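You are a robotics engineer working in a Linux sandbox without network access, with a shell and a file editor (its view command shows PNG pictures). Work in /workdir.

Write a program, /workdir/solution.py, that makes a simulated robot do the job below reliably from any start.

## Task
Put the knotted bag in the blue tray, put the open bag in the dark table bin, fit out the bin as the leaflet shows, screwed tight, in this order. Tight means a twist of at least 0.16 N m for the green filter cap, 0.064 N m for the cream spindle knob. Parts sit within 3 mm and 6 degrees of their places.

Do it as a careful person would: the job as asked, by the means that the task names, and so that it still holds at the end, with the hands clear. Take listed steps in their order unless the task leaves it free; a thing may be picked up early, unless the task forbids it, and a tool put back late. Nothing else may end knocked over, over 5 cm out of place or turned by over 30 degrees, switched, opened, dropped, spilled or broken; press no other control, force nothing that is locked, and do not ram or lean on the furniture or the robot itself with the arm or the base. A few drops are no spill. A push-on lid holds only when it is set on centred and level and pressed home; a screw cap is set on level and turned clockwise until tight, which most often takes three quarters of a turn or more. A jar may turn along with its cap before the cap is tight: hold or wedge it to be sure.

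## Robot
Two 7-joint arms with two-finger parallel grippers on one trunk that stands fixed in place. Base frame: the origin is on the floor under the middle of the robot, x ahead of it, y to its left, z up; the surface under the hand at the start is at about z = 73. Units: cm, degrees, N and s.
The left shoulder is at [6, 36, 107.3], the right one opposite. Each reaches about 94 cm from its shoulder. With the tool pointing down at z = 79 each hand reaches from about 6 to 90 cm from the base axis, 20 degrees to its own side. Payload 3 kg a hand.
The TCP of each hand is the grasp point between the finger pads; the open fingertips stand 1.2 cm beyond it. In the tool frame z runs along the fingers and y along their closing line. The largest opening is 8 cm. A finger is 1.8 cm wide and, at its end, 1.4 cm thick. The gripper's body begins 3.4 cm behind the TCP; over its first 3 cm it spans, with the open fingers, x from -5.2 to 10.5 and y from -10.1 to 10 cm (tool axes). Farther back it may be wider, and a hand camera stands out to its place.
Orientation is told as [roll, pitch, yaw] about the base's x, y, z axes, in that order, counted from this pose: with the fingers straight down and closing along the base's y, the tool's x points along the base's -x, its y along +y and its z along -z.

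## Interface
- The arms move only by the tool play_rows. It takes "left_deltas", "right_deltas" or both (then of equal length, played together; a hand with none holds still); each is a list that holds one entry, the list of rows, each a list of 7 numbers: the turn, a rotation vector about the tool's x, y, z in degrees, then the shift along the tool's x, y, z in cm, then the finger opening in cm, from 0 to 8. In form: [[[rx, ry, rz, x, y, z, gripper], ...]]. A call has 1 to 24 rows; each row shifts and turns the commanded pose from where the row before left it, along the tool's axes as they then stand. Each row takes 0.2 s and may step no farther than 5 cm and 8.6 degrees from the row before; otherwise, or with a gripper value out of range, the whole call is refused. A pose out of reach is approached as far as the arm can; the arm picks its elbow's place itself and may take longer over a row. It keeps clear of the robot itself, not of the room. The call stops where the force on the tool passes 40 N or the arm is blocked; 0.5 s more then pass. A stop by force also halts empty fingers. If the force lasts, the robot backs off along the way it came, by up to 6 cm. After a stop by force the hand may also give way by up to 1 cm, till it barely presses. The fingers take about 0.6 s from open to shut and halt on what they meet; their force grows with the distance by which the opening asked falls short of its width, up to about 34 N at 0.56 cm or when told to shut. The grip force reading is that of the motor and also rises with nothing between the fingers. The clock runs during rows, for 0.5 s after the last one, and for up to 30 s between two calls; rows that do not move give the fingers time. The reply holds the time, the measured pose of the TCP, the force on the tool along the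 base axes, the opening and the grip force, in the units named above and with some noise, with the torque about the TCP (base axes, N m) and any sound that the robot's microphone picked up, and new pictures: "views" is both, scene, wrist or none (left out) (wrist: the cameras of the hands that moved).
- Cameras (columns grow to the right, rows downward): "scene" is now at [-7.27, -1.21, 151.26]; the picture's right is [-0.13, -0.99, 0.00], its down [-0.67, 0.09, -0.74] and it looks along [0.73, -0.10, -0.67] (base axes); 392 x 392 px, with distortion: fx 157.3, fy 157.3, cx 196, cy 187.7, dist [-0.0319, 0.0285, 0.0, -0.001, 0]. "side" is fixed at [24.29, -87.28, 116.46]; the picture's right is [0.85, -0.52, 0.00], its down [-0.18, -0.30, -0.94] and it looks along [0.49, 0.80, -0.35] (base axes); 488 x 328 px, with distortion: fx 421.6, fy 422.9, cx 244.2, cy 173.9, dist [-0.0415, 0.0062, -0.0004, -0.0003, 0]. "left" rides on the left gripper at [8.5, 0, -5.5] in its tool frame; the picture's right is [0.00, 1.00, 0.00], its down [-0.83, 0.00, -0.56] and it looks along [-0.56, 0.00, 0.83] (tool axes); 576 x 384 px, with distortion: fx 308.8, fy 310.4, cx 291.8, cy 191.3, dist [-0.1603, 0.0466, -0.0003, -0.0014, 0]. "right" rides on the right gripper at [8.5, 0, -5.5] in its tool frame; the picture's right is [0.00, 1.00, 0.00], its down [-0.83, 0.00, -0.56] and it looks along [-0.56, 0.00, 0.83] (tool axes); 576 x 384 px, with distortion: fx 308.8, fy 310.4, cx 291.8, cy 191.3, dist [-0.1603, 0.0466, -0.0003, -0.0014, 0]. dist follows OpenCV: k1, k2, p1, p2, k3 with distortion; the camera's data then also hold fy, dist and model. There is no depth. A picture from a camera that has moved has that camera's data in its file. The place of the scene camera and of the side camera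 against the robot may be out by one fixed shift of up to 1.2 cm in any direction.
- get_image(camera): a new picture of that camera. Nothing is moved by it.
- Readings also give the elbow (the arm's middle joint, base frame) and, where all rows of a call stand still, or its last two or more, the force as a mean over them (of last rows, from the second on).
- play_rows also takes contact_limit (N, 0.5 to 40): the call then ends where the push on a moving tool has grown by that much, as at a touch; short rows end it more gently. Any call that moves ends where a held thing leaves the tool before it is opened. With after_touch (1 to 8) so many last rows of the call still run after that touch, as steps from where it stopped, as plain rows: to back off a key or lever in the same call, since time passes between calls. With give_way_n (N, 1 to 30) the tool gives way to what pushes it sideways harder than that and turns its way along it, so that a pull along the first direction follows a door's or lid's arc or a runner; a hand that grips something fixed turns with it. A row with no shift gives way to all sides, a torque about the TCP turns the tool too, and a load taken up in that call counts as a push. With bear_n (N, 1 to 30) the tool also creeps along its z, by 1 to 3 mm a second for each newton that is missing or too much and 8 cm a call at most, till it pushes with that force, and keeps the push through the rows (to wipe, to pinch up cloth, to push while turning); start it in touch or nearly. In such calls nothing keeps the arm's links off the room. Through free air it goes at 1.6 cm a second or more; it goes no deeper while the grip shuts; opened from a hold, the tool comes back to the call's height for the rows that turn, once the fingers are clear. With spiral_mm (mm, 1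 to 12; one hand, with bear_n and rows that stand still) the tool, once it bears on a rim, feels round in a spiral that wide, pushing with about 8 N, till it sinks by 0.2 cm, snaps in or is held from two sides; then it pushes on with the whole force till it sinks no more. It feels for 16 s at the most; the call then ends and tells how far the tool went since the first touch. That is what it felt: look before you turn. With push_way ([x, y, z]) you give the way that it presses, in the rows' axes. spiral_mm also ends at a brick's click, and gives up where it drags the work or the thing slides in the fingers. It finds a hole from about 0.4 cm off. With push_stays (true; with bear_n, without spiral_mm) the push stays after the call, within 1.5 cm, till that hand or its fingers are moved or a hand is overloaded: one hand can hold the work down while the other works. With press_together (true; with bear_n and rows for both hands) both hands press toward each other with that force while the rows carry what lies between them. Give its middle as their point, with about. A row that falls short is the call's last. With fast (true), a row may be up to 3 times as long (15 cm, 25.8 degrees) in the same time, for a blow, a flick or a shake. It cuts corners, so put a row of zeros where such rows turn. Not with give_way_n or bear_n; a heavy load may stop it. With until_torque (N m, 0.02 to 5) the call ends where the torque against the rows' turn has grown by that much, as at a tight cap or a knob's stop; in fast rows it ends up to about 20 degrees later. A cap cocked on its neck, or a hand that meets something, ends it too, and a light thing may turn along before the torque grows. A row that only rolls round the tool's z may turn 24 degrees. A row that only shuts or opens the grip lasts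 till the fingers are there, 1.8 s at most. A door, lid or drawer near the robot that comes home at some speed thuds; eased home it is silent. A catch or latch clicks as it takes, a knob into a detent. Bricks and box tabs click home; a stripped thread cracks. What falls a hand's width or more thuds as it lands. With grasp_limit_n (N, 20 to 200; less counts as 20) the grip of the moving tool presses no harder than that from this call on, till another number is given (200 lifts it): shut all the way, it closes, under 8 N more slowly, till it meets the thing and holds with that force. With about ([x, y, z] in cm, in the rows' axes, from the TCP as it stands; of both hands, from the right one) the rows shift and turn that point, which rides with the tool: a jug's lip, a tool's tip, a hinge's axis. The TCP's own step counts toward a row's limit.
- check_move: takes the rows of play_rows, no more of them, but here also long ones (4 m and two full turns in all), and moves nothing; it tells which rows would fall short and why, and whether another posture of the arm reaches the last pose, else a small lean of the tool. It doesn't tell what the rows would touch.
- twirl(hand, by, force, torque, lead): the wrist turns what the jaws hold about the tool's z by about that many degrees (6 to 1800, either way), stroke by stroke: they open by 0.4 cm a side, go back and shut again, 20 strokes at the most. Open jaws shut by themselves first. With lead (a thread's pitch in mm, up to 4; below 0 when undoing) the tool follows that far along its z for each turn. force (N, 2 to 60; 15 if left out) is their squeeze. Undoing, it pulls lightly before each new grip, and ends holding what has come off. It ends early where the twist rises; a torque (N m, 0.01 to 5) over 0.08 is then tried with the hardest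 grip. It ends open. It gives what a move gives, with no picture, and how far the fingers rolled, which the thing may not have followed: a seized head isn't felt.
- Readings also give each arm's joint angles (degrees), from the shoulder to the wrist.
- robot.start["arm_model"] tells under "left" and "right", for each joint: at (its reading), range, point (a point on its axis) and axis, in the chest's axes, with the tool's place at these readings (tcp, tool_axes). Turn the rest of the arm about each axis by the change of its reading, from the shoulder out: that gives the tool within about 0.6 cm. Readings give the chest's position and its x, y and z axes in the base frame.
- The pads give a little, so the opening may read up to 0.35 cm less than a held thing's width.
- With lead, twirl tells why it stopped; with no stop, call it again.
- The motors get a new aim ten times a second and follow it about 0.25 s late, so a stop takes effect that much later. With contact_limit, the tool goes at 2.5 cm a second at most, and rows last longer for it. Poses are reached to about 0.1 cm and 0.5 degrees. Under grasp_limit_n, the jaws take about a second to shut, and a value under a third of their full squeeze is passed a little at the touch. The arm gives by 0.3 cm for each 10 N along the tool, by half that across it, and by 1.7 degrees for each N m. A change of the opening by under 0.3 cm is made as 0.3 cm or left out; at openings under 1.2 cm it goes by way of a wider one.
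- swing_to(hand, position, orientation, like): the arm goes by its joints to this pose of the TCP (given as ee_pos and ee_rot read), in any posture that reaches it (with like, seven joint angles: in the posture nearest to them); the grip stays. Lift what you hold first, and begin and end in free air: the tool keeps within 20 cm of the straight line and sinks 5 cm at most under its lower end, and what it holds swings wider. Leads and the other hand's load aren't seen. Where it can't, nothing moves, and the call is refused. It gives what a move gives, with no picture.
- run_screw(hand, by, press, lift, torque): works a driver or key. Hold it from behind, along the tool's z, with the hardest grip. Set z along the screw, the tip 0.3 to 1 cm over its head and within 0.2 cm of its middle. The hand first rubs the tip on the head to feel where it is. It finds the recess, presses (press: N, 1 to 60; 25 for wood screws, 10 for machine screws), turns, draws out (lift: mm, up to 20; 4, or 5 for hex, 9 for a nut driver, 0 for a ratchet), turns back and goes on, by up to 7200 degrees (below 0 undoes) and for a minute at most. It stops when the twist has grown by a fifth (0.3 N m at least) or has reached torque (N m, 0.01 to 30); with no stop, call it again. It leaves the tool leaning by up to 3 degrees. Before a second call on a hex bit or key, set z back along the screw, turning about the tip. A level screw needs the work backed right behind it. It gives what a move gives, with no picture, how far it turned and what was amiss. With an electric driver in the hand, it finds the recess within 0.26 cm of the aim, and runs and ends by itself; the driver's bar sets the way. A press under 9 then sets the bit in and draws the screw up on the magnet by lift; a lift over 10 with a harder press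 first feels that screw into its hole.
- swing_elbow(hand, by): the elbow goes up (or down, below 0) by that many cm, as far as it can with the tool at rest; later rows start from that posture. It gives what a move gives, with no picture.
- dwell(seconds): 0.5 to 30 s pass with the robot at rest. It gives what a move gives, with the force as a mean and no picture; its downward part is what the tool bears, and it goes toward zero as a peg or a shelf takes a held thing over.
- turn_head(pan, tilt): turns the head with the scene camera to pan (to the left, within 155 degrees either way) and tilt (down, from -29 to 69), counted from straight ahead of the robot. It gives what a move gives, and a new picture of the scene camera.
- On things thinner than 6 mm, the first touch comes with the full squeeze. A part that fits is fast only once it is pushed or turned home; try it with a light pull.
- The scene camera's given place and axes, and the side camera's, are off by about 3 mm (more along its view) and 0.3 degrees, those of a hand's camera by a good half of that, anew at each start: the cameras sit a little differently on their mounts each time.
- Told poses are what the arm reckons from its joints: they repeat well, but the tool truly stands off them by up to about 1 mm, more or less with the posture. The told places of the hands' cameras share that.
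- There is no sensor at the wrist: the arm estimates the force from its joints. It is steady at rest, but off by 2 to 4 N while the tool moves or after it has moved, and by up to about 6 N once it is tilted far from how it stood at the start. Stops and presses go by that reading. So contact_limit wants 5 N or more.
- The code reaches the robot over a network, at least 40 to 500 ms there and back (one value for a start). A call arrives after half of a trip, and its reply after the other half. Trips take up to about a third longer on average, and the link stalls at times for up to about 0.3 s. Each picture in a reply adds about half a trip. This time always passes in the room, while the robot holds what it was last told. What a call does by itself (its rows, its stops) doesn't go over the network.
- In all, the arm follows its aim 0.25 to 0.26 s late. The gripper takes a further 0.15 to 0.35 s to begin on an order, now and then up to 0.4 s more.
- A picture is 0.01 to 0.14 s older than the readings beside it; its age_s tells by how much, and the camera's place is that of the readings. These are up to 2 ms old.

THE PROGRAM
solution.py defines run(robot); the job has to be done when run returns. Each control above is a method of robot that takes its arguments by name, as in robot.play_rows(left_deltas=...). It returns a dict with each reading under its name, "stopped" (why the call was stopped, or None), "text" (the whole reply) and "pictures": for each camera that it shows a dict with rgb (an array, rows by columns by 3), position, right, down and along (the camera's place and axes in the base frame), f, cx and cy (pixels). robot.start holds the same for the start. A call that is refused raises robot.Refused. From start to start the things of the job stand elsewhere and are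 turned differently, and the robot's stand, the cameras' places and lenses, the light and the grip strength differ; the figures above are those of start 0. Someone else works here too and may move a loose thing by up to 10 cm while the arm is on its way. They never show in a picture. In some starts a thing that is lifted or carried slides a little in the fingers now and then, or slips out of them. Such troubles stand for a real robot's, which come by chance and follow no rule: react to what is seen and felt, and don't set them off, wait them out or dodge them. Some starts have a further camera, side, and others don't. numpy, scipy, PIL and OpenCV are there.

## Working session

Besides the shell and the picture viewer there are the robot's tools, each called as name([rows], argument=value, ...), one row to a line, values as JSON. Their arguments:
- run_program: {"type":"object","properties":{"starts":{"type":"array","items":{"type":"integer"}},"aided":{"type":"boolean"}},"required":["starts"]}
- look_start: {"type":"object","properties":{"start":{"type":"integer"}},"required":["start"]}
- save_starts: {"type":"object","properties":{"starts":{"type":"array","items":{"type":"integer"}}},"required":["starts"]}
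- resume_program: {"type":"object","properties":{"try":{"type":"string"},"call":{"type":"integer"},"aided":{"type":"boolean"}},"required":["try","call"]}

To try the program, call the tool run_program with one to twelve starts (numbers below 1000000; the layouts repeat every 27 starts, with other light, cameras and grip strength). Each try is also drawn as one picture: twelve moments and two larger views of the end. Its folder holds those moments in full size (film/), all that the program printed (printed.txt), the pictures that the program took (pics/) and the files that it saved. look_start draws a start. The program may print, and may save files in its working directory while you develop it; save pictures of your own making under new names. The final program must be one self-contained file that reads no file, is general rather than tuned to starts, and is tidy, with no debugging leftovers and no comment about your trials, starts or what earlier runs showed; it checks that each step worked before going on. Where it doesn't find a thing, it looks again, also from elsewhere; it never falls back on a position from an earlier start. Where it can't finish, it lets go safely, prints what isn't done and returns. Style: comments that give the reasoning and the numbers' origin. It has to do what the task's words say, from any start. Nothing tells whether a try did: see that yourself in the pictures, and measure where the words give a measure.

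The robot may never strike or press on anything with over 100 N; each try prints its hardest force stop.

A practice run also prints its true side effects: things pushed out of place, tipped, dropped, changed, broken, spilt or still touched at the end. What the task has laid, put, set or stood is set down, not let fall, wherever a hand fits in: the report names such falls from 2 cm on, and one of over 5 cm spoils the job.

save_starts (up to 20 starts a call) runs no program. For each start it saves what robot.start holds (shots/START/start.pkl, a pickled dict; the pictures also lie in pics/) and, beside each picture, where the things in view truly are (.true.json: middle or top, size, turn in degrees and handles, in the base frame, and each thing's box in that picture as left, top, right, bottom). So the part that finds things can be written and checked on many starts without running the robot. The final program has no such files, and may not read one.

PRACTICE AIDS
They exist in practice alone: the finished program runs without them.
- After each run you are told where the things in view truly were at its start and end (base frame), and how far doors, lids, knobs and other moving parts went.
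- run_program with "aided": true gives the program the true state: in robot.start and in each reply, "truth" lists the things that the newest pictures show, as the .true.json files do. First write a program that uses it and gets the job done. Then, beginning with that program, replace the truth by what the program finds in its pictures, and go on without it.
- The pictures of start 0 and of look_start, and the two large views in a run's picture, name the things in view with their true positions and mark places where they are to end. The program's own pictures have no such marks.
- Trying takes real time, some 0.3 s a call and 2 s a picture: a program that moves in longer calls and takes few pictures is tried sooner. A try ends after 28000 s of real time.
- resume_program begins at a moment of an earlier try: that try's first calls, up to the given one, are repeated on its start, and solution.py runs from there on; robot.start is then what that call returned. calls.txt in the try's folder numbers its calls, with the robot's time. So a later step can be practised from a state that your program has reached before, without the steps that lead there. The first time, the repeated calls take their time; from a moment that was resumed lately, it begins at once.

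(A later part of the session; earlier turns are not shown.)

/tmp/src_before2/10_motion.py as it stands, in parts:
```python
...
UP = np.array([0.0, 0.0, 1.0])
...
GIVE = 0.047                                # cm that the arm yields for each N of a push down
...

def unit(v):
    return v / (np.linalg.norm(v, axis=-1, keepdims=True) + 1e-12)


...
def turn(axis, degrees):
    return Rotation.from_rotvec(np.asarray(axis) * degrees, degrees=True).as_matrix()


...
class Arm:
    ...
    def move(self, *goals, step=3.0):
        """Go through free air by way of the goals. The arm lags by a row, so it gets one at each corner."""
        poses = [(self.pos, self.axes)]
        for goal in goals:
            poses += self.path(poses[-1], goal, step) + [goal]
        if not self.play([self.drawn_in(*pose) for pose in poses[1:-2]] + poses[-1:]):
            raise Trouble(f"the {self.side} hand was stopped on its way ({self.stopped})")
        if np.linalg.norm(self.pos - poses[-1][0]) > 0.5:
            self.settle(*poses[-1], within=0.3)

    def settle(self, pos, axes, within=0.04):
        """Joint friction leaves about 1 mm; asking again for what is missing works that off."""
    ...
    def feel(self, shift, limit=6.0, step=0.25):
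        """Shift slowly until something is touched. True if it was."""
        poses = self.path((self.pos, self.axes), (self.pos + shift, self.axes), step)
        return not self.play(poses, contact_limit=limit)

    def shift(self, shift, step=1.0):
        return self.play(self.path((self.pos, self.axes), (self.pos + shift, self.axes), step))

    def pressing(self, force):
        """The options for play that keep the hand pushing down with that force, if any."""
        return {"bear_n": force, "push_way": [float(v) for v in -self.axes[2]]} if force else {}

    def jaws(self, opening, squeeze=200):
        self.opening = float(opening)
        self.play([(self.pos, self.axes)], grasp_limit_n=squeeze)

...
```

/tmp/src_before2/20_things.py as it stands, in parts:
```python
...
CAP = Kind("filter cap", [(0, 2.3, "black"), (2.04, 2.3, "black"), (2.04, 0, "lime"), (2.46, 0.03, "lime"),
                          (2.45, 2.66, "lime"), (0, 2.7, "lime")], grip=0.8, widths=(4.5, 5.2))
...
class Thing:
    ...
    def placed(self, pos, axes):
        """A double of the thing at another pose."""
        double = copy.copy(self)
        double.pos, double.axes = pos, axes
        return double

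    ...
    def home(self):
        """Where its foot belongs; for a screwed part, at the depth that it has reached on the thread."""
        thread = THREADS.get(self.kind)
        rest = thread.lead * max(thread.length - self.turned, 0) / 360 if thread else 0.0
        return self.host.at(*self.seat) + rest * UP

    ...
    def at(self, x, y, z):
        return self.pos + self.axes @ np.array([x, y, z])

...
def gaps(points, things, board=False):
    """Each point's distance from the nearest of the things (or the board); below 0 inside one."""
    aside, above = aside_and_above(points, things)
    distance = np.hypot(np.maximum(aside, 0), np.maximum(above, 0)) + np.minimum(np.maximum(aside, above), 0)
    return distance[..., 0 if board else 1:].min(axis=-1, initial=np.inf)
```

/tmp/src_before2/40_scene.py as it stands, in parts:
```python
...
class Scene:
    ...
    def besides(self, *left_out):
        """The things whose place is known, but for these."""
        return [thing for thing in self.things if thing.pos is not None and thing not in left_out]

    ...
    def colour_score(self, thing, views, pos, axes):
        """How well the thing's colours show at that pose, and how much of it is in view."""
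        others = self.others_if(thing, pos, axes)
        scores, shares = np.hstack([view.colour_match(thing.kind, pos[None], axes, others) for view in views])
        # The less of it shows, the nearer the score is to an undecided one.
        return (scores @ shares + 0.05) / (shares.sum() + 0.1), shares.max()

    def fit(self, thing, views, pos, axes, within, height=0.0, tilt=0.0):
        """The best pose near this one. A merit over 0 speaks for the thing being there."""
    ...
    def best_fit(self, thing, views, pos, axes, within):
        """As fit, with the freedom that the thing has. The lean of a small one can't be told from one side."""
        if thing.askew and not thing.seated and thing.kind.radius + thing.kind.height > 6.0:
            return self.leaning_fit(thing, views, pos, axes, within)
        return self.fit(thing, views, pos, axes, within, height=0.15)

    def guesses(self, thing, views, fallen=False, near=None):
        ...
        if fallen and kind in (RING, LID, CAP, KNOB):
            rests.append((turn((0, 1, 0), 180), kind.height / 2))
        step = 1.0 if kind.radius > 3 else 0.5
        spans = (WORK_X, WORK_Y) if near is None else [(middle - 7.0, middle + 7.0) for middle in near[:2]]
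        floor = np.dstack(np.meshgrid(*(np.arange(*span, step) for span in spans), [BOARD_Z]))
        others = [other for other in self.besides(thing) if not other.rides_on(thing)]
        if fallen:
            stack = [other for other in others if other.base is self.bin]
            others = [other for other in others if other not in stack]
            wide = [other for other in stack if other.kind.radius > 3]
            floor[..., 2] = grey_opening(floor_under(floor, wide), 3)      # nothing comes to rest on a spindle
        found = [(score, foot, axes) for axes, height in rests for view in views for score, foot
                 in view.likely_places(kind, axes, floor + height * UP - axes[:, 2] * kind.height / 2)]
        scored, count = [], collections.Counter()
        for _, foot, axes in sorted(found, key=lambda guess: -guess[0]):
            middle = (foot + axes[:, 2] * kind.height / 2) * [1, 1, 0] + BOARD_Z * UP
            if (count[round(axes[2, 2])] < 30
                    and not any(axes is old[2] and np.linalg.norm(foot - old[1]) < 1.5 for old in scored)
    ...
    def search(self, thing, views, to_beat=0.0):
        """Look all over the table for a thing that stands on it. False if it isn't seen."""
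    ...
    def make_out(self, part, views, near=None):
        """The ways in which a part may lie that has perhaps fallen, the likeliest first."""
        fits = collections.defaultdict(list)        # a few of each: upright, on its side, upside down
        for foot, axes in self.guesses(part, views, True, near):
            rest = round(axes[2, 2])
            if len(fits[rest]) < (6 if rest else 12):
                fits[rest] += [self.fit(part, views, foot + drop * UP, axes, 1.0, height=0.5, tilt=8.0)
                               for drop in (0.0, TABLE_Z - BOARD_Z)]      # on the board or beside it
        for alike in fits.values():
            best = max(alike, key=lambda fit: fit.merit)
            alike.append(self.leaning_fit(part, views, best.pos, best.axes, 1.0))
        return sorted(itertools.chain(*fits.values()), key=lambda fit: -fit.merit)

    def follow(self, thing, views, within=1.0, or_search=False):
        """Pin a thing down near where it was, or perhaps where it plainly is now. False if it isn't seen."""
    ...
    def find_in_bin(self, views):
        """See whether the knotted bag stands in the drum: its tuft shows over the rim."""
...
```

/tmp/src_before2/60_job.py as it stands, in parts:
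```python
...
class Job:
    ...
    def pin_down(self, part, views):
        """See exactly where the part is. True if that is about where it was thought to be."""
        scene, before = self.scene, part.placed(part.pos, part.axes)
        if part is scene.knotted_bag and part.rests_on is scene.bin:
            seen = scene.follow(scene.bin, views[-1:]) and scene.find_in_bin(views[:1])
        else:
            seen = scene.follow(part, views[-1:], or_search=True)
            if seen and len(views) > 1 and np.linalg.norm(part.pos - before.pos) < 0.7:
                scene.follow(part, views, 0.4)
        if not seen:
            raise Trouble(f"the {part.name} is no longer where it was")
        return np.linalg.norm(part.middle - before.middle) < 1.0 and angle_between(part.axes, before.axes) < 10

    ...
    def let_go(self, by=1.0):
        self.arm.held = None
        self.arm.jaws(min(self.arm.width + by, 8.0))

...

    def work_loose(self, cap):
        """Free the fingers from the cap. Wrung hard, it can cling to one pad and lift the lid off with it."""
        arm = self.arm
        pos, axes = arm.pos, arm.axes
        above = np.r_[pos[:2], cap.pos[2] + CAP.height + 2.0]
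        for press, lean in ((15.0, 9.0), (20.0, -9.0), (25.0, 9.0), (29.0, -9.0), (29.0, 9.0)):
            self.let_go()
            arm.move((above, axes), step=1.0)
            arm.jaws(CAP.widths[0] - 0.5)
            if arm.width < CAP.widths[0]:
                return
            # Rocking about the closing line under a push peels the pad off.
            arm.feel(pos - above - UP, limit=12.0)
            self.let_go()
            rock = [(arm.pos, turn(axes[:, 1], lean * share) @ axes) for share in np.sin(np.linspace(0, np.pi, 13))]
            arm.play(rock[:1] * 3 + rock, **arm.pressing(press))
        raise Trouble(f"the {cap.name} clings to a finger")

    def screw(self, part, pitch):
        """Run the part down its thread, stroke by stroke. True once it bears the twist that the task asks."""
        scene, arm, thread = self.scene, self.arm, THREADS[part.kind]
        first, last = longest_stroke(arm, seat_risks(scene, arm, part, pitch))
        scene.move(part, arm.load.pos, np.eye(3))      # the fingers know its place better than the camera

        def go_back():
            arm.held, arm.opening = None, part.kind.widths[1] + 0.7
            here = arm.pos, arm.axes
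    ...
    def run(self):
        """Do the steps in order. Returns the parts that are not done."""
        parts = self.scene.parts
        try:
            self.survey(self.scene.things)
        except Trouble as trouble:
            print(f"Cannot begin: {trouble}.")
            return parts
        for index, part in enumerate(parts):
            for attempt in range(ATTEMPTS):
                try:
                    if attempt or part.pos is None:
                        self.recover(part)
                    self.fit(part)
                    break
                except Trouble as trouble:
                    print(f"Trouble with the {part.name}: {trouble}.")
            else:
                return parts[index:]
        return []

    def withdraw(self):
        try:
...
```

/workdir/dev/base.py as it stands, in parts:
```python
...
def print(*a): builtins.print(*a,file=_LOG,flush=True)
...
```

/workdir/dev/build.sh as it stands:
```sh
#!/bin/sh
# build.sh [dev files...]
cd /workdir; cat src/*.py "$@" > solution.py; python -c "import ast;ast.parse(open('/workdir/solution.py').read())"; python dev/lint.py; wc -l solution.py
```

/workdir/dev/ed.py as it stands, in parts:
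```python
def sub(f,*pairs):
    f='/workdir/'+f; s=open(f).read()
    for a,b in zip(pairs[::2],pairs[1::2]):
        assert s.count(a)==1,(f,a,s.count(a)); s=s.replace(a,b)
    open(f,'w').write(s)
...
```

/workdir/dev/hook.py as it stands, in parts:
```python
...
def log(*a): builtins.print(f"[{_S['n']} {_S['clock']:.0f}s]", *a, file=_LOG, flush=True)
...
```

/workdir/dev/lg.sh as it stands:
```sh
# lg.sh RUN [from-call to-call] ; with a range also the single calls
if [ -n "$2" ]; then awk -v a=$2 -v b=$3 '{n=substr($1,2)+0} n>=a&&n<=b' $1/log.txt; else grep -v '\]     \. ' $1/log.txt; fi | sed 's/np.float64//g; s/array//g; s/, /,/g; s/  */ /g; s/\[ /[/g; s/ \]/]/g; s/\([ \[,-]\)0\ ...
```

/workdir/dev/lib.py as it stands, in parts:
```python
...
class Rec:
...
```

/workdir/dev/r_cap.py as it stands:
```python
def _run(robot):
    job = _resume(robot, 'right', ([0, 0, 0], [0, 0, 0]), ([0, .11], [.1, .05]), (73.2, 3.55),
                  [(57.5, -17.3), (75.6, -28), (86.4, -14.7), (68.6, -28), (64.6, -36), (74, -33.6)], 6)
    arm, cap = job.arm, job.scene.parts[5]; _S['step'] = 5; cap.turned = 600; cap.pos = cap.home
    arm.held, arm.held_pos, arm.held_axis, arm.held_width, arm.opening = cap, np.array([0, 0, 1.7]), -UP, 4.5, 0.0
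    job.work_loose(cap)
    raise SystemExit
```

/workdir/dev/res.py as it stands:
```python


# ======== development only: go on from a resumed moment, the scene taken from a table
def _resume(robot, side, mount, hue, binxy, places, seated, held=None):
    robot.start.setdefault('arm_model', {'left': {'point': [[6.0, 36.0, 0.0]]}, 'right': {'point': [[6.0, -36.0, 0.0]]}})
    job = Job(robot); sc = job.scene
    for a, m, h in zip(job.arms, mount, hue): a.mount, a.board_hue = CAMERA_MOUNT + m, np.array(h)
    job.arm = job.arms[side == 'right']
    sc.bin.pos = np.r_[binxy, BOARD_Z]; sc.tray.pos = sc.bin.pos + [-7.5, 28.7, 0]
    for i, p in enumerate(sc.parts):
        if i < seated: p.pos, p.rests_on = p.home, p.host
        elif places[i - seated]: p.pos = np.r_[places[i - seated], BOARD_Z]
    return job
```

```bash
cd /workdir; python - <<'E'
exec(open('/workdir/dev/ed.py').read())
sub('src/10_motion.py','''        if np.linalg.norm(self.pos - poses[-1][0]) > 0.5:
            self.settle(*poses[-1], within=0.3)''','''        if np.linalg.norm(self.pos - poses[-1][0]) > 0.5:
            self.settle(*poses[-1], within=0.2)''')
sub('src/60_job.py','''            seen = scene.follow(scene.bin, views[-1:]) and scene.find_in_bin(views[:1])
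        else:''','''            seen = scene.follow(scene.bin, views[-1:]) and scene.find_in_bin(views[:1])
        elif scene.colour_score(part, views[-1:], part.pos, part.axes)[1] < 0.25:
            return True     # a neighbour hides it; the jaws will tell whether it is there
        else:''')
sub('src/40_scene.py','''        return self.fit(thing, views, pos, axes, within, height=0.15)
''','''        # A wide sweep can take a wall's inner edge for its outer one, so the pose is also just refined.
        wide, narrow = (self.fit(thing, views, pos, axes, reach, height=0.15) for reach in (within, 0.1))
        return narrow if narrow.edges > wide.edges + 0.05 else wide
''')
sub('src/40_scene.py','''            others = [other for other in others if other not in stack]
''','''            others = [other for other in others if other not in stack or other.kind is kind]
''')
sub('src/40_scene.py','''        return sorted(itertools.chain(*fits.values()), key=lambda fit: -fit.merit)
''','''        twins = [other for other in self.besides(part) if other.kind is part.kind]
        return [fit for fit in sorted(itertools.chain(*fits.values()), key=lambda fit: -fit.merit)
                if gaps(part.placed(fit.pos, fit.axes).middle, twins) > 0]
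''')
E
grep -n -A14 "^def gaps" src/20_things.py; cd dev; cat > t42.py <<'E'
from lib import *
import time
R=Rec('039_start246')
ns=[r['n'] for r in R.rec if 200<r['n']<=210]; print(ns)
V=[R.at(n)[4] for n in ns]; r,a,sc,part,v=R.at(ns[-1]); part.pos=None
for f in sc.make_out(part,V)[:3]: print(round(f.merit,2),f.pos)
E
python t42.py; grep -n "" ../runs/039_start210/calls.txt | sed -n '1,3p;236,240p;257,259p' | cut -c1-200
```

```text
293:def gaps(points, things, board=False):
294-    """Each point's distance from the nearest of the things (or the board); below 0 inside one."""
295-    aside, above = aside_and_above(points, things)
296-    distance = np.hypot(np.maximum(aside, 0), np.maximum(above, 0)) + np.minimum(np.maximum(aside, above), 0)
297-    return distance[..., 0 if board else 1:].min(axis=-1, initial=np.inf)
[205, 206, 209, 210]
0.55 [ 78.02 -19.73  75.57]
0.55 [ 78.03 -19.71  75.51]
0.55 [ 78.02 -19.74  75.6 ]
1:1 1.3 s play_rows
2:2 2.1 s play_rows
3:3 4.4 s play_rows
236:236 432.4 s play_rows
237:237 437.2 s play_rows
238:238 438.2 s play_rows
239:239 443.8 s play_rows
240:240 444.6 s play_rows
257:257 462.8 s play_rows
258:258 464.4 s play_rows
259:259 468.1 s play_rows
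```

```bash
cd /workdir; W=110 sh dev/lg.sh runs/025_start178 116 146 | grep "\] \. " | awk 'NR<=12 || NR>=18'; python - <<'E'
import glob,re
# widths during the last loaded proof of the cap
for d in sorted(glob.glob('runs/039_*')+glob.glob('runs/025_*')+glob.glob('runs/024_*')):
    L=open(d+'/log.txt').read().split('\n'); out=[]
    for i,l in enumerate(L):
        if 'torques filter cap' in l and 'bear_n' in L[i-2]:
            w=[re.search(r' w ([\d.]+)',x).group(1)[2:].ljust(2,'0') for x in L[i-8:i-1]]
            t=[float(x) for x in re.findall(r'\((-?[\d.]+)\)',l)]
            if sum(t)/6>.2: out.append(f"{min(w)}-{max(w)}/{sum(t)/6:.2f}")
    print(d[-3:],*out,end=' | ')
E
```

```text
[116 234s] . r 2 [73.22 3.6 93.83] [-.2 -.4 7.3] F [-.5 .8 7.7] T [.09,-.29,.19] w 4.9
[117 239s] . r 20 [73.18 3.57 93.55] [.7 -.3 147.9] F [-.1 -.2 .8] T [-.07,.03,.0] w 5.9
[118 241s] . r 1 [73.19 3.57 93.56] [.7 -.3 147.7] F [-.2 -.2 .9] T [-.07,.03,-.01] w 4.8 grasp_l=200
[119 246s] . r 21 [73.31 3.62 93.04] [.9 -1.2 7.4] F [-2.6 -1.2 24.3] T [-.17,-.24,.19] w 4.73 bear_n=25.0
[120 247s] . r 2 [73.29 3.61 93.04] [.9 -.8 7.5] F [.4 1.6 8.2] T [.05,-.22,.2] w 4.73
[121 252s] . r 20 [73.06 3.49 93.33] [.5 -.3 147.6] F [-1.9 -.4 .2] T [.08,-.01,-.02] w 5.93
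[122 254s] . r 1 [73.06 3.51 93.32] [.4 -.3 147.4] F [-1.6 -.5 -.2] T [.12,-.04,-.04] w 4.87 grasp_l=200
[123 258s] . r 21 [73.44 3.68 93.06] [.6 -1. 7.7] F [-7.7 -6.3 24.4] T [-.25,-.2,-.02] w 4.87 bear_n=25.0
[124 259s] . r 2 [73.41 3.69 93.05] [.7 -.8 7.6] F [-.9 -2.2 6.7] T [-.19,-.2,-.15] w 4.87
[125 265s] . r 20 [73. 3.74 93.35] [.4 -.3 147.5] F [-.2 .2 -.3] T [.07,.0,-.09] w 5.88
[126 267s] . r 1 [73.01 3.72 93.34] [.4 -.3 147.4] F [-.2 .5 -.1] T [.07,-.01,-.1] w 4.87 grasp_l=200
[127 272s] . r 21 [73.58 3.66 92.07] [.5 -1. 8.2] F [-.2 .6 22.6] T [.04,.05,.4] w 4.75 bear_n=25.0
[133 281s] . r 1 [73.03 3.56 93.19] [.5 -.1 127.4] F [-1.4 . .] T [.16,-.15,-.08] w 5.95
[134 282s] . r 1 [73.05 3.54 93.19] [.5 -.2 122.4] F [-1.2 -.8 -.5] T [.17,-.22,-.06] w 5.95
[135 283s] . r 1 [73.04 3.54 93.18] [.5 -.2 117.3] F [-2.7 . .1] T [.01,-.12,.13] w 5.95
[136 285s] . r 6 [73.13 3.55 93.65] [-.1 -.2 147.9] F [-1.7 .3 -.2] T [.08,-.21,-.06] w 5.95
[137 287s] . r 1 [73.14 3.54 93.67] [-.1 -.2 147.7] F [-1.5 .1 .] T [.1,-.23,-.07] w 4.87 grasp_l=200
[138 288s] . r 4 [73.19 3.75 93.64] [-.5 .5 143.5] F [-6.9 -2.6 23.6] T [.14,-.16,.45] w 4.87 bear_n=25.0
[139 289s] . r 1 [73.22 3.75 93.63] [-.7 .6 138.6] F [-6.9 -.3 22.8] T [-.07,-.18,.49] w 4.87 bear_n=25.0
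[140 290s] . r 1 [73.29 3.78 93.6] [-.9 .6 133.4] F [-6.7 -1.9 25.3] T [.05,-.27,.31] w 4.87 bear_n=25.0
[141 290s] . r 1 [73.32 3.82 93.6] [-.9 .5 128.6] F [-3.9 .6 24.6] T [.08,-.43,.59] w 4.87 bear_n=25.0
[142 291s] . r 1 [73.34 3.8 93.6] [-.9 .6 123.6] F [-3.8 .4 24.4] T [.13,-.3,.52] w 4.87 bear_n=25.0
[143 292s] . r 1 [73.35 3.81 93.6] [-.9 .6 118.2] F [-5. 1.4 23.8] T [-.01,-.24,.33] w 4.87 bear_n=25.0
[144 293s] . r 2 [73.36 3.78 93.61] [-.8 .6 117.9] F [-2.7 1.5 7.7] T [.23,-.53,.03] w 4.87
[145 296s] . r 6 [73.13 3.35 93.65] [. -.1 146.7] F [-4.9 -4.3 9.6] T [.41,-.25,-.04] w 5.76
[146 298s] . r 1 [73.19 3.42 93.63] [-.1 -.2 146.9] F [-1.4 . 8.1] T [.25,-.26,.02] w 4.87 grasp_l=200
135 | 138 81-81/0.46 | 140 86-86/0.35 | 144 73-88/0.35 | 145 86-88/0.47 | 146 83-86/0.39 | 148 85-90/0.29 | 152 83-90/0.37 | 156 90-90/0.40 | 157 88-88/0.36 | 160 86-86/0.55 | 161 88-88/0.44 | 162 83-85/0.40 83-85/0.30 90-90/0.45 | 167 88-88/0.56 88-88/0.60 | 168 84-84/0.44 84-84/0.43 | 170 74-85/0.48 83-90/0.49 | 171 84-84/0.37 73-87/0.30 | 173 72-82/0.34 82-86/0.39 72-90/0.25 | 174 72-79/0.44 90-90/0.41 | 177 90-90/0.34 | 178 87-87/0.45 87-87/0.48 | 181 81-86/0.45 89-89/0.46 | 183 89-89/0.41 84-84/0.27 | 187 | 187 88-88/0.21 | 205 88-88/0.41 85-85/0.40 77-79/0.41 | 210 87-87/0.42 77-77/0.50 | 220 90-90/0.50 | 226 88-88/0.40 | 229 88-88/0.50 | 246 83-83/0.31 | 250 90-90/0.31 88-88/0.30 | 260 86-86/0.38 | 263 87-87/0.27 | 265 90-90/0.41 72-72/0.37 87-87/0.39 72-83/0.44 | 269 85-85/0.54 | 
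```

```bash
cd /workdir; for r in 027 028 029 030; do echo -n "$r: "; grep -v "^  " runs/${r}_start178/printed.txt | cut -c1-12 | tr '\n' ';'; echo; done; cat > dev/stuck2.py <<'E'
import numpy as np
def run(robot):
    S = {'r': robot.start}
    W = 5.8
    def play(rows, tag='', **k):
        r = S['r'] = robot.play_rows(right_deltas=[[list(map(float, x)) for x in rows]], **k)
        if tag: print(' ', tag, r['right_ee_pos'][2], r['right_ee_rot'], r['right_ft_force'], r['right_wrist_torque'], r['right_gripper_width'], (r['stopped'] or '')[:20], file=open('log.txt', 'a'))
        return r
    def goto_z(z):
        for _ in range(4):
            if abs(S['r']['right_ee_pos'][2] - z) > .1: play([[0,0,0,0,0,(S['r']['right_ee_pos'][2] - z) / 2, W]] * 2)
    def free(tag):
        play([[0,0,0,0,0,-0.4,W]] * 3); goto_z(94.9)
        r = play([[0,0,0,0,0,0,W]], views='wrist')
        c = [x['centre'] for x in r['truth'] if x['name'] == 'green filter cap'][0]
        print(tag, c)
        if c[2] < 93.3: raise SystemExit('freed by ' + tag)
        goto_z(94.1)
    Z = [0,0,0,0,0,0,W]
    row = lambda i, v, w=W: [v if k == i else 0 for k in range(6)] + [w]
    def rock(i, a, n):
        play([Z] * 4 + [row(i, a / 4)] * 4 + [Z] * 2, 'a', bear_n=n); play([row(i, -a / 4)] * 8 + [Z] * 2, 'b', bear_n=n); play([row(i, a / 4)] * 4, bear_n=n)
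    def shut_rock(i, a, n):
        Y = row(0, 0, 0); play([Y]); play([Y] * 4 + [row(i, a / 4, 0)] * 4, 'a', bear_n=n); play([row(i, -a / 4, 0)] * 8, 'b', bear_n=n); play([row(i, a / 4, 0)] * 4, bear_n=n); play([Z])
    ways = {
        'hard x': lambda: rock(0, 8, 28),
        'slide y': lambda: rock(4, 0.5, 29),
        'slide x': lambda: rock(3, 0.5, 29),
        'hard z': lambda: rock(2, -15, 30),
        'shut x': lambda: shut_rock(0, 8, 28),
        'shut z': lambda: shut_rock(2, -8, 28),
        'wide y': lambda: rock(1, 14, 30),
        'push': lambda: play([Z] * 24, 'p', bear_n=30),
        'ram': lambda: play([row(5, .5)] * 6, 'r'),
    }
    for name in ways:
        ways[name](); free(name)
    raise SystemExit('still stuck')
E
cp dev/stuck2.py solution.py
```

```text
027: start [73.14;up [73.08, 3;up [73.1, 3.;Traceback (m;SystemError:;
028: rock y [73.1;rock x [73.1;slide x [73.;rock z [73.1;push [73.19,;freed by pus;
029: hard z [73.1;open [73.09,;hard y [73.1;freed by har;
030: hard y [73.0;freed by har;
```

resume_program(try="039_start210", call=255, aided=true)

```text
start 210: the program crashed; ended at 472 s after 7 calls; force stops 0; side effects: none; picture: runs/040_start210/film.png
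truly, at the start (base frame, cm): knotted bag middle [73.1, 3.5, 83.8], turned -90.0 degrees; carry tray top [65.6, 32.2, 74.3], turned -90.0 degrees; open bag middle [65.6, 18.0, 78.6]; green rim ring middle [85.7, 38.4, 75.0], turned 82.0 degrees; cream bin lid middle [85.1, 16.3, 75.7], turned -90.0 degrees; charcoal filter middle [85.1, -16.0, 75.0], turned -105.0 degrees; small bag roll middle [56.1, -17.0, 77.0], turned 31.0 degrees; small bag roll middle [75.6, -28.0, 77.0], turned -90.0 degrees; round wooden brush middle [67.2, -39.5, 77.7], turned -88.0 degrees; small scent bottle middle [74.6, -36.0, 78.8], turned -90.0 degrees; green filter cap middle [62.6, -28.0, 75.2], turned -90.0 degrees; cream spindle knob middle [61.3, -22.5, 74.8], turned 165.0 degrees; cream spindle knob middle [74.9, -41.4, 74.8], turned -165.0 degrees; blue tray middle [65.6, 32.2, 75.6], turned -90.0 degrees; dark table bin middle [73.1, -2.0, 81.2], turned -90.0 degrees; beige work board middle [74.1, -1.5, 73.4], turned -90.0 degrees
truly, at the end (base frame, cm): knotted bag middle [65.6, 32.1, 82.6], turned -90.0 degrees; carry tray top [65.7, 32.2, 74.3], turned -90.0 degrees; open bag middle [72.6, 2.7, 80.2]; green rim ring middle [73.3, 3.8, 88.8], turned 46.0 degrees; cream bin lid middle [73.3, 3.8, 91.0], turned 124.0 degrees; charcoal filter middle [73.2, 3.8, 92.9], turned 117.0 degrees; small bag roll middle [56.1, -17.0, 77.0], turned 31.0 degrees; small bag roll middle [75.6, -28.0, 77.0], turned -90.0 degrees; round wooden brush middle [67.2, -39.5, 77.7], turned -88.0 degrees; small scent bottle middle [74.6, -36.0, 78.8], turned -90.0 degrees; green filter cap middle [73.3, 3.8, 93.1], turned -20.0 degrees; cream spindle knob middle [61.3, -22.5, 74.8],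 turned 165.0 degrees; cream spindle knob middle [74.9, -41.4, 74.8], turned -165.0 degrees; dark table bin middle [73.2, -1.8, 81.2], turned -90.0 degrees; beige work board middle [74.1, -1.5, 73.4], turned -90.0 degrees; blue tray middle [65.7, 32.2, 75.6], turned -90.0 degrees
hard x [73.3, 3.8, 93.1]
freed by hard x
```

```bash
cd /workdir; cat runs/040_start210/log.txt; grep "^  " runs/028_start178/printed.txt | head -12
```

```text
  a 94.05 [-5.3, -4.5, 81.9] [1.2, -4.2, 30.6] [-0.58, 2.02, 0.05] 5.74 
  b 93.16 [8.3, -4.9, 82.0] [3.1, -0.9, 26.8] [-0.46, 0.7, -0.08] 5.77 
  a 93.62 [-6.0, -1.2, 9.6] [0.39, -0.34, -0.19] 5.78 
  b 93.75 [-5.5, -1.6, 10.8] [0.21, -0.74, 0.01] 5.78 
  a 93.41 [-3.4, -0.6, 6.3] [0.18, -0.03, 0.08] 5.83 
  b 93.97 [-7.2, -2.8, 14.6] [0.82, -0.52, -0.19] 5.74 
  a 93.67 [-8.7, -2.1, 11.8] [0.4, -0.4, 0.11] 5.76 
  b 93.63 [-1.2, -4.1, 11.8] [0.4, -0.48, -0.04] 5.81 
  a 93.63 [-4.8, -3.8, 10.7] [0.48, -0.32, -0.2] 5.76 
  b 93.64 [-4.8, 0.1, 8.8] [0.3, -0.44, 0.11] 5.83 
  p 93.56 [-10.1, -5.8, 29.6] [0.74, -0.81, 0.08] 5.66 
```

```bash
cd /workdir; sed -n 203,262p src/20_things.py; W=150 sh dev/lg.sh runs/039_start210 104 124 | grep -v "\] \. r 1 " | cut -c1-120
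```

```text
class Thing:
    """A thing of the job: where the middle of its foot is, how it is turned, and where it belongs.

    seat is the place for its foot in the frame of its host.
    """

    def __init__(self, kind, host=None, seat=None):
        self.kind, self.name = kind, kind.name
        self.host, self.seat = host, seat
        self.pos, self.axes = None, np.eye(3)       # no place while it is in a hand or lost
        self.last_seen = None       # its middle when a grip on it was last planned
        self.rests_on = None        # the thing that it stands in or on, if any
        self.turned = 0.0           # how far it has been screwed on
        self.askew = kind is RING   # it may lean: the ring can lie over the board's edge, and so can what fell

    def placed(self, pos, axes):
        """A double of the thing at another pose."""
        double = copy.copy(self)
        double.pos, double.axes = pos, axes
        return double

    @property
    def seated(self):
        return self.host is not None and self.rests_on is self.host

    @property
    def middle(self):
        return self.at(0, 0, self.kind.height / 2)

    @property
    def tilt(self):
        return np.degrees(np.arccos(np.clip(self.axes[2, 2], -1, 1)))

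    @property
    def home(self):
        """Where its foot belongs; for a screwed part, at the depth that it has reached on the thread."""
        thread = THREADS.get(self.kind)
        rest = thread.lead * max(thread.length - self.turned, 0) / 360 if thread else 0.0
        return self.host.at(*self.seat) + rest * UP

    @property
    def base(self):
        """The lowest thing of the stack that it is part of."""
        return self.rests_on.base if self.rests_on else self

    def rides_on(self, thing):
        return self.rests_on is not None and (self.rests_on is thing or self.rests_on.rides_on(thing))

    def at(self, x, y, z):
        return self.pos + self.axes @ np.array([x, y, z])

    def columns(self):
        """The room it takes, as upright columns: x, y, half length, half width, turn, corner radius, top."""
        columns, lean = [], np.sin(np.radians(self.tilt))
        for place, outline in self.kind.pieces:
            levels = [(r, z) for r, z, _ in outline if r > 0]
            if lean < 0.2:
                levels = [(r, z) for r, z in levels if not any(s >= r - 0.05 and (h - z) * self.axes[2, 2] > 0
                                                               for s, h in levels)]
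            else:
[104 201s] fit filter cap 1 merit .71 edges .79 [62.59 -28.02 73.87] d [-.02 . .02] ERR [-.01 -.02 -.03] tilt 0
[104 201s] fit filter cap 2 merit .78 edges .82 [62.61 -28.03 73.88] d [.02 -.01 .01] ERR [.01 -.03 -.02] tilt 0
[105 203s] . r 6 [62.69 -28.06 75.72] [. -5.1 135.1] F [1.9 .3 1.8] T [-.21,-.05,.36] w 8.0 contact=8.0
[107 206s] sight_seat
[108 211s] . r 24 [69.7 -3.82 99.93] [-.4 -4.4 124.4] F [.8 -1.8 .4] T [.01,-.07,-.17] w 4.74
[109 213s] . r 4 [71.87 5.56 100.95] [-.3 -4.6 120.3] F [.3 -.4 .3] T [-.11,-.13,-.07] w 4.74
[110 214s] held filter cap d [-.01 -. -.07] tilt .0 TRUE d [-.07 .05 -.07] 0
[110 214s] fit lid 1 merit .34 edges .85 [73.15 3.55 89.17] d [. .04 .01] ERR [.05 -.05 -.03] tilt 0
[111 216s] . r 10 [73.22 3.57 96.9] [.1 -5. 119.7] F [-.5 -.8 -.2] T [-.03,-.02,-.06] w 4.74 contact=8.0
[112 217s] held filter cap d [-. -. -.] tilt .0 TRUE d [-.01 . .06] 0
[112 217s] fit lid 2 merit .55 edges .81 [73.16 3.56 89.15] d [.01 . -.02] ERR [.06 -.04 -.05] tilt 0
[118 224s] . r 12 [73.21 3.48 94.] [-.1 -5. 120.2] F [1.6 -1.1 1.6] T [-.17,-.31,.19] w 4.74 contact=6.0 TOUCH
[119 226s] . r 6 [73.22 3.48 93.99] [-.1 -4.9 120.2] F [1. -1.2 1.1] T [-.17,-.24,.06] w 4.74 contact=12.0 TOUCH
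[119 226s] inserted filter cap off [.06 -.07 .08] feels 2
[119 226s] screw filter cap
[120 227s] . r 2 [73.19 3.49 93.99] [.3 -5.2 117.5] F [.2 -1.6 .1] T [.12,-.06,.06] w 5.92
[122 233s] . r 21 [73.18 3.6 94.13] [1.4 -2.8 -22.6] F [-5.6 -4.1 25.5] T [.31,.91,.08] w 4.74 bear_n=25.0
[123 234s] . r 2 [73.13 3.58 94.22] [1. -3.4 -22.6] F [.4 -.2 8.9] T [.44,.44,.08] w 4.74
[124 240s] . r 21 [73.4 3.51 94.34] [.1 -3.2 117.5] F [2.8 3.2 12.] T [-.84,-.18,.05] w 5.89
```

```bash
cd /workdir; python - <<'E'
import glob,re
for d in sorted(glob.glob('runs/039_*')+glob.glob('runs/025_*')+glob.glob('runs/024_*')+glob.glob('runs/023_*')):
    L=open(d+'/log.txt').read().split('\n'); on=False; out=[]; zs=[]
    for l in L:
        if ' screw filter cap' in l: on=True
        if 'STEP' in l or 'leave' in l: on=False
        m=on and re.search(r'\. [rl] (\d+) \[([^\]]*)\] \[[^\]]*\] F \[([^\]]*)\].* w ([\d.]+)',l)
        if m and int(m[1])>12:
            if float(m[4])>5.3: out.append('X' if float(m[3].split()[2])>5 else '.')
            else: zs.append(float(m[2].split()[2]))
    print(d[-3:],''.join(out),min(zs,default=0),end=' | ')
E
```

```text
101  0 | 102  0 | 103  0 | 104 .... 93.16 | 105 .... 93.08 | 106 .... 92.57 | 107  0 | 108 .... 93.15 | 109 .... 92.91 | 110 ..... 93.16 | 111 ..... 91.92 | 112  0 | 135 .... 93.11 | 138 ...... 92.88 | 140  0 | 144 ..... 92.98 | 145 .... 93.18 | 146 .... 93.07 | 148 .... 93.03 | 152 .... 92.54 | 156 .... 92.95 | 157 .... 93.2 | 160 .... 92.33 | 161  92.29 | 162 ...... 92.76 | 167  0 | 168 ..... 92.78 | 170 ..... 93.19 | 171 ..... 92.9 | 173 ........ 91.86 | 174 ..... 93.01 | 177 ..... 93.06 | 178 ....X 92.07 | 181 ..... 92.35 | 183 ..... 93.11 | 187  0 | 187 .... 92.85 | 205 ...... 91.77 | 210 XXX....X 92.85 | 220 .... 93.11 | 226 ....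 92.9 | 229 .... 92.7 | 246 .... 93.42 | 250 ..... 93.01 | 260 .... 93.16 | 263 .... 92.2 | 265 ....... 92.83 | 269  0 | 
```

```bash
cd /workdir; python - <<'E'
exec(open('/workdir/dev/ed.py').read())
s=open('src/60_job.py').read()
a=s.index('        above = np.r_[pos[:2], cap.pos[2]'); b=s.index('    def screw(self')
s=s[:a]+'''        above = np.r_[pos[:2], cap.home[2] + CAP.height + 2.0]
        for line in (0, 1) * 3:
            self.let_go()
            arm.move((above, axes), step=1.0)
            arm.jaws(CAP.widths[0] - 0.5)
            if arm.width < CAP.widths[0]:
                return
            # Rocking the hand under a push, across the pad and along it by turns, peels the pad off.
            arm.feel(pos - above - UP, limit=12.0)
            self.let_go()
            leans = np.clip(12.0 * np.sin(np.linspace(0, 2 * np.pi, 20)), -9.0, 9.0)
            rock = [(arm.pos, turn(axes[:, line], lean) @ axes) for lean in leans]
            arm.play(rock[:1] * 4 + rock, **arm.pressing(28.0))
            arm.shift(28.0 * GIVE * UP)
        raise Stuck(f"the {cap.name} clings to a finger of the {arm.side} hand")

'''+s[b:]
open('src/60_job.py','w').write(s)
sub('src/60_job.py','''                    print(f"Trouble with the {part.name}: {trouble}.")
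''','''                    print(f"Trouble with the {part.name}: {trouble}.")
                except Stuck as stuck:
                    print(f"Cannot go on: {stuck}.")
                    self.arms.remove(self.arm)      # it stays where it is, open
                    return parts[index:]
''')
sub('src/10_motion.py','''def unit(v):''','''class Stuck(Exception):
    """The working hand can't leave its place without doing harm."""


def unit(v):''')
E
sed -i "s/(73.2, 3.55)/(73.45, 3.6)/" dev/r_cap.py; sh dev/build.sh dev/hook.py dev/res.py dev/r_cap.py
```

```text
1849 solution.py
```

resume_program(try="039_start210", call=255, aided=true)

```text
start 210: the program ran to its end; ended at 482 s after 12 calls; force stops 0; side effects: none; picture: runs/041_start210/film.png
truly, at the start (base frame, cm): knotted bag middle [73.1, 3.5, 83.8], turned -90.0 degrees; carry tray top [65.6, 32.2, 74.3], turned -90.0 degrees; open bag middle [65.6, 18.0, 78.6]; green rim ring middle [85.7, 38.4, 75.0], turned 82.0 degrees; cream bin lid middle [85.1, 16.3, 75.7], turned -90.0 degrees; charcoal filter middle [85.1, -16.0, 75.0], turned -105.0 degrees; small bag roll middle [56.1, -17.0, 77.0], turned 31.0 degrees; small bag roll middle [75.6, -28.0, 77.0], turned -90.0 degrees; round wooden brush middle [67.2, -39.5, 77.7], turned -88.0 degrees; small scent bottle middle [74.6, -36.0, 78.8], turned -90.0 degrees; green filter cap middle [62.6, -28.0, 75.2], turned -90.0 degrees; cream spindle knob middle [61.3, -22.5, 74.8], turned 165.0 degrees; cream spindle knob middle [74.9, -41.4, 74.8], turned -165.0 degrees; blue tray middle [65.6, 32.2, 75.6], turned -90.0 degrees; dark table bin middle [73.1, -2.0, 81.2], turned -90.0 degrees; beige work board middle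 [74.1, -1.5, 73.4], turned -90.0 degrees
truly, at the end (base frame, cm): knotted bag middle [65.6, 32.1, 82.6], turned -90.0 degrees; carry tray top [65.7, 32.2, 74.3], turned -90.0 degrees; green rim ring middle [73.2, 3.7, 88.8], turned 44.0 degrees; cream bin lid middle [72.2, 4.1, 91.5], turned 122.0 degrees; small bag roll middle [56.1, -17.0, 77.0], turned 31.0 degrees; small bag roll middle [75.6, -28.0, 77.0], turned -90.0 degrees; round wooden brush middle [67.2, -39.5, 77.7], turned -88.0 degrees; small scent bottle middle [74.6, -36.0, 78.8], turned -90.0 degrees; green filter cap middle [72.4, 4.0, 93.7], turned -22.0 degrees; cream spindle knob middle [61.3, -22.5, 74.8], turned 165.0 degrees; cream spindle knob middle [74.9, -41.4, 74.8], turned -165.0 degrees; dark table bin middle [73.2, -1.8, 81.2], turned -90.0 degrees; beige work board middle [74.1, -1.5, 73.4], turned -90.0 degrees; blue tray middle [65.7, 32.2, 75.6], turned -90.0 degrees; leaflet middle [108.4, -4.7, 86.3], turned -85.0 degrees
CRASH
```

```bash
cd /workdir; W=125 sh dev/lg.sh runs/041_start210 1 14 | head -16; grep -n -A3 "^LID\|^RING" src/20_things.py
```

```text
[1 462s] . r 1 [73.6 3.6 94.06] [.2 -3.7 82.5] F [5.4 -1.8 3.5] T [-.21,.42,-.13] w 6.73 grasp_l=200
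[2 463s] . r 3 [73.36 3.71 95.49] [. -5. 82.1] F [1.5 -1.6 .] T [-.06,.11,.01] w 6.76
[3 464s] . r 1 [73.43 3.61 96.53] [-.1 -3.1 82.6] F [1.6 -1.1 -.9] T [.04,.14,.07] w 6.76
[4 465s] . r 1 [73.44 3.61 96.51] [-.1 -3.1 82.6] F [1.5 -1.2 -.2] T [.05,.14,.06] w 4.77 grasp_l=200
[5 469s] . r 15 [73.42 3.62 93.91] [-.3 -2.9 82.6] F [1.2 -2.3 .9] T [.03,.04,.12] w 4.77 contact=12.0 TOUCH
[5 469s] leave 
[6 470s] . r 1 [73.47 3.61 93.9] [.3 -3.1 82.7] F [1.3 -1.9 2.1] T [-.13,-.05,.09] w 5.77 grasp_l=200
[7 476s] . r 24 [73.46 3.64 93.53] [.6 -4.3 82.2] F [2.6 -3.8 31.3] T [.04,1.24,-.12] w 5.74 bear_n=28.0
[8 476s] . r 2 [73.45 3.62 93.56] [.3 -3.8 82.1] F [4.2 -3.3 13.3] T [-.03,.64,-.03] w 5.74
[8 476s] leave 
[9 479s] . r 1 [73.55 3.51 93.8] [.7 -3.6 82.] F [3.4 -1.7 2.3] T [-.1,.14,.01] w 6.7 grasp_l=200
[10 480s] . r 3 [73.12 3.87 95.39] [-.7 -3.2 82.6] F [.5 -1.5 -.9] T [.04,-.14,-.15] w 6.73
[11 481s] . r 1 [73.47 3.58 96.46] [-.1 -3.2 82.5] F [.8 -.4 .9] T [.05,-.04,.04] w 6.73
[12 482s] . r 1 [73.48 3.56 96.44] [-.1 -3.2 82.5] F [.8 -.9 1.2] T [.12,-.03,.05] w 4.03 grasp_l=200
[12 482s] Traceback (most recent call last):
[12 482s] END cpu 0
168:RING = Kind("rim ring", [(5.58, 0, "lime"), (6.15, 0, "lime"), (6.15, 0.8, "lime"), (6.91, 0.8, "lime"),
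169-                         (6.91, 1.9, "lime"), (6.76, 2.2, "lime"), (5.63, 2.2, "lime"), (5.58, 0, "lime"),
170-                         (6.15, 0, "lime")], grip=0.55, grip_radius=6.23, widths=(1.1, 1.8))
171:LID = Kind("lid", [(5.4, 0.7, "pale"), (6.7, 0.7, "pale"), (6.69, 1.08, "cream"), (1.93, 1.67, "pale"),
172-                   (1.93, 3.6, "cream"), (1.58, 3.6, "pale"), (1.58, 2.6, "pale")], grip=2.1, widths=(3.5, 4.1))
173-FILTER = Kind("filter", [(0, 0, "dark"), (1.4, 0, "dark"), (1.5, 0.13, "dark"), (1.5, 2.02, "dark"),
174-                         (1.4, 2.2, "dark"), (0, 2.2, "dark")], grip=1.1, widths=(2.6, 3.2))
```

```bash
cd /workdir; python - <<'E'
s=open('src/60_job.py').read()
a=s.index('    def work_loose(self'); b=s.index('    def screw(self')
s=s[:a]+'''    def work_loose(self, cap):
        """Free the fingers from the cap. Wrung hard, it can cling to one pad and would take the lid along."""
        arm = self.arm
        axes, low = arm.axes, cap.home[2] + 1.0     # free fingers sink this far beside the cap
        self.let_go(by=0.6)
        for line in (0, 1) * 5:
            arm.feel(min(low - arm.pos[2], 0.0) * UP, limit=12.0)
            if arm.pos[2] < low + 0.3:
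                return
            # Rock the hand under a push, across the pad and along it by turns. Then let the lid's weight
            # pull, lifting it by less than its skirt is deep.
            pos, leans = arm.pos, np.clip(12.0 * np.sin(np.linspace(0, 2 * np.pi, 20)), -9.0, 9.0)
            rock = [(pos, turn(axes[:, line], lean) @ axes) for lean in leans]
            arm.play(rock[:1] * 4 + rock, **arm.pressing(28.0))
            arm.shift(28.0 * GIVE * UP)
            arm.settle(pos + 0.5 * UP, axes, within=0.1)
        raise Stuck(f"the {cap.name} clings to a finger of the {arm.side} hand")

'''+s[b:]
open('src/60_job.py','w').write(s)
E
python - <<'E'
s=open('/workdir/dev/r_cap.py').read()
s=s.replace("    raise SystemExit","    job.let_go(); arm.shift(2.0 * UP)").replace('(73.45, 3.6)','(73.3, 3.6)')
open('/workdir/dev/r_cap.py','w').write(s)
E
sh dev/build.sh dev/hook.py dev/res.py dev/r_cap.py
```

```text
1847 solution.py
```

resume_program(try="039_start210", call=254, aided=true)

```text
start 210: the program ran to its end; ended at 474 s after 9 calls; force stops 0; side effects: none; picture: runs/042_start210/film.png
truly, at the start (base frame, cm): knotted bag middle [73.1, 3.5, 83.8], turned -90.0 degrees; carry tray top [65.6, 32.2, 74.3], turned -90.0 degrees; open bag middle [65.6, 18.0, 78.6]; green rim ring middle [85.7, 38.4, 75.0], turned 82.0 degrees; cream bin lid middle [85.1, 16.3, 75.7], turned -90.0 degrees; charcoal filter middle [85.1, -16.0, 75.0], turned -105.0 degrees; small bag roll middle [56.1, -17.0, 77.0], turned 31.0 degrees; small bag roll middle [75.6, -28.0, 77.0], turned -90.0 degrees; round wooden brush middle [67.2, -39.5, 77.7], turned -88.0 degrees; small scent bottle middle [74.6, -36.0, 78.8], turned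 -90.0 degrees; green filter cap middle [62.6, -28.0, 75.2], turned -90.0 degrees; cream spindle knob middle [61.3, -22.5, 74.8], turned 165.0 degrees; cream spindle knob middle [74.9, -41.4, 74.8], turned -165.0 degrees; blue tray middle [65.6, 32.2, 75.6], turned -90.0 degrees; dark table bin middle [73.1, -2.0, 81.2], turned -90.0 degrees; beige work board middle [74.1, -1.5, 73.4], turned -90.0 degrees
truly, at the end (base frame, cm): knotted bag middle [65.6, 32.1, 82.6], turned -90.0 degrees; carry tray top [65.7, 32.2, 74.3], turned -90.0 degrees; open bag middle [72.6, 2.7, 80.2]; green rim ring middle [73.3, 3.8, 88.8], turned 46.0 degrees; cream bin lid middle [73.3, 3.8, 91.0], turned 124.0 degrees; charcoal filter middle [73.2, 3.8, 92.9], turned 117.0 degrees; small bag roll middle [56.1, -17.0, 77.0], turned 31.0 degrees; small bag roll middle [75.6, -28.0, 77.0], turned -90.0 degrees; round wooden brush middle [67.2, -39.5, 77.7], turned -88.0 degrees; small scent bottle middle [74.6, -36.0, 78.8], turned -90.0 degrees; green filter cap middle [73.3, 3.8, 93.1], turned -20.0 degrees; cream spindle knob middle [61.3, -22.5, 74.8], turned 165.0 degrees; cream spindle knob middle [74.9, -41.4, 74.8], turned -165.0 degrees; dark table bin middle [73.3, -1.8, 81.2], turned -90.0 degrees; beige work board middle [74.1, -1.5, 73.4], turned -90.0 degrees; blue tray middle [65.7, 32.2, 75.6], turned -90.0 degrees
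```

```bash
cd /workdir; W=125 sh dev/lg.sh runs/042_start210 1 80 | grep "contact\|bear\|TROUB\|Trace"; tail -n2 runs/042_start210/log.txt | cut -c1-150
```

```text
[2 462s] . r 5 [73.48 3.73 93.97] [-.1 -4.4 82.1] F [1.8 -1.2 4.6] T [-.25,.19,.01] w 5.36 contact=12.0 TOUCH
[3 467s] . r 24 [73.33 3.81 91.7] [.5 -5.1 82.6] F [2.6 -3. 24.1] T [-.18,.66,.04] w 5.33 bear_n=28.0
[7 472s] . r 7 [73.55 3.7 92.77] [. -4.1 82.6] F [1.4 -.7 1.5] T [.02,.11,.15] w 5.36 contact=12.0
[9 474s]     . r 2 [73.52  3.7  94.71] [ 0.1 -4.1 82.6] F [ 0.  -1.1  0.7] T [-0.08, -0.09, -0.02] w 6.35
[9 474s] END cpu 1
```

resume_program(try="025_start178", call=144, aided=true)

```text
start 178: the program ran to its end; ended at 315 s after 13 calls; force stops 2, the hardest at 57 N; side effects: none; picture: runs/043_start178/film.png
truly, at the start (base frame, cm): knotted bag middle [73.1, 3.5, 83.8], turned -90.0 degrees; carry tray top [65.6, 32.2, 74.3], turned -90.0 degrees; open bag middle [65.6, 18.0, 78.6]; green rim ring middle [84.2, 38.1, 75.0], turned -99.0 degrees; cream bin lid middle [85.1, 16.3, 75.7], turned -90.0 degrees; charcoal filter middle [57.2, -9.6, 75.0], turned 128.0 degrees; small bag roll middle [57.5, -17.3, 77.0], turned 74.0 degrees; small bag roll middle [75.6, -28.0, 77.0], turned -90.0 degrees; round wooden brush middle [64.6, -36.0, 77.7], turned -90.0 degrees; small scent bottle middle [74.0, -33.6, 78.8], turned -32.0 degrees; green filter cap middle [80.3, -39.8, 75.2], turned -6.0 degrees; cream spindle knob middle [86.4, -14.7, 74.8], turned -121.0 degrees; cream spindle knob middle [68.6, -28.0, 74.8], turned -90.0 degrees; blue tray middle [65.6, 32.2, 75.6], turned -90.0 degrees; dark table bin middle [73.1, -2.0, 81.2], turned -90.0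 degrees; beige work board middle [74.1, -1.5, 73.4], turned -90.0 degrees
truly, at the end (base frame, cm): knotted bag middle [65.6, 32.3, 82.6], turned -90.0 degrees; carry tray top [65.7, 32.2, 74.3], turned -90.0 degrees; green rim ring middle [73.5, 3.6, 88.8], turned -113.0 degrees; cream bin lid middle [73.4, 3.6, 91.0], turned -135.0 degrees; small bag roll middle [57.5, -17.3, 77.0], turned 74.0 degrees; small bag roll middle [75.6, -28.0, 77.0], turned -90.0 degrees; round wooden brush middle [64.6, -36.0, 77.7], turned -90.0 degrees; green filter cap middle [73.4, 3.6, 93.1], turned 114.0 degrees; cream spindle knob middle [86.4, -14.7, 74.8], turned -121.0 degrees; dark table bin middle [73.3, -1.9, 81.2], turned -90.0 degrees; beige work board middle [74.1, -1.5, 73.4], turned -90.0 degrees; blue tray middle [65.7, 32.2, 75.6], turned -90.0 degrees; leaflet middle [110.5, -6.2, 86.3], turned -100.0 degrees
```

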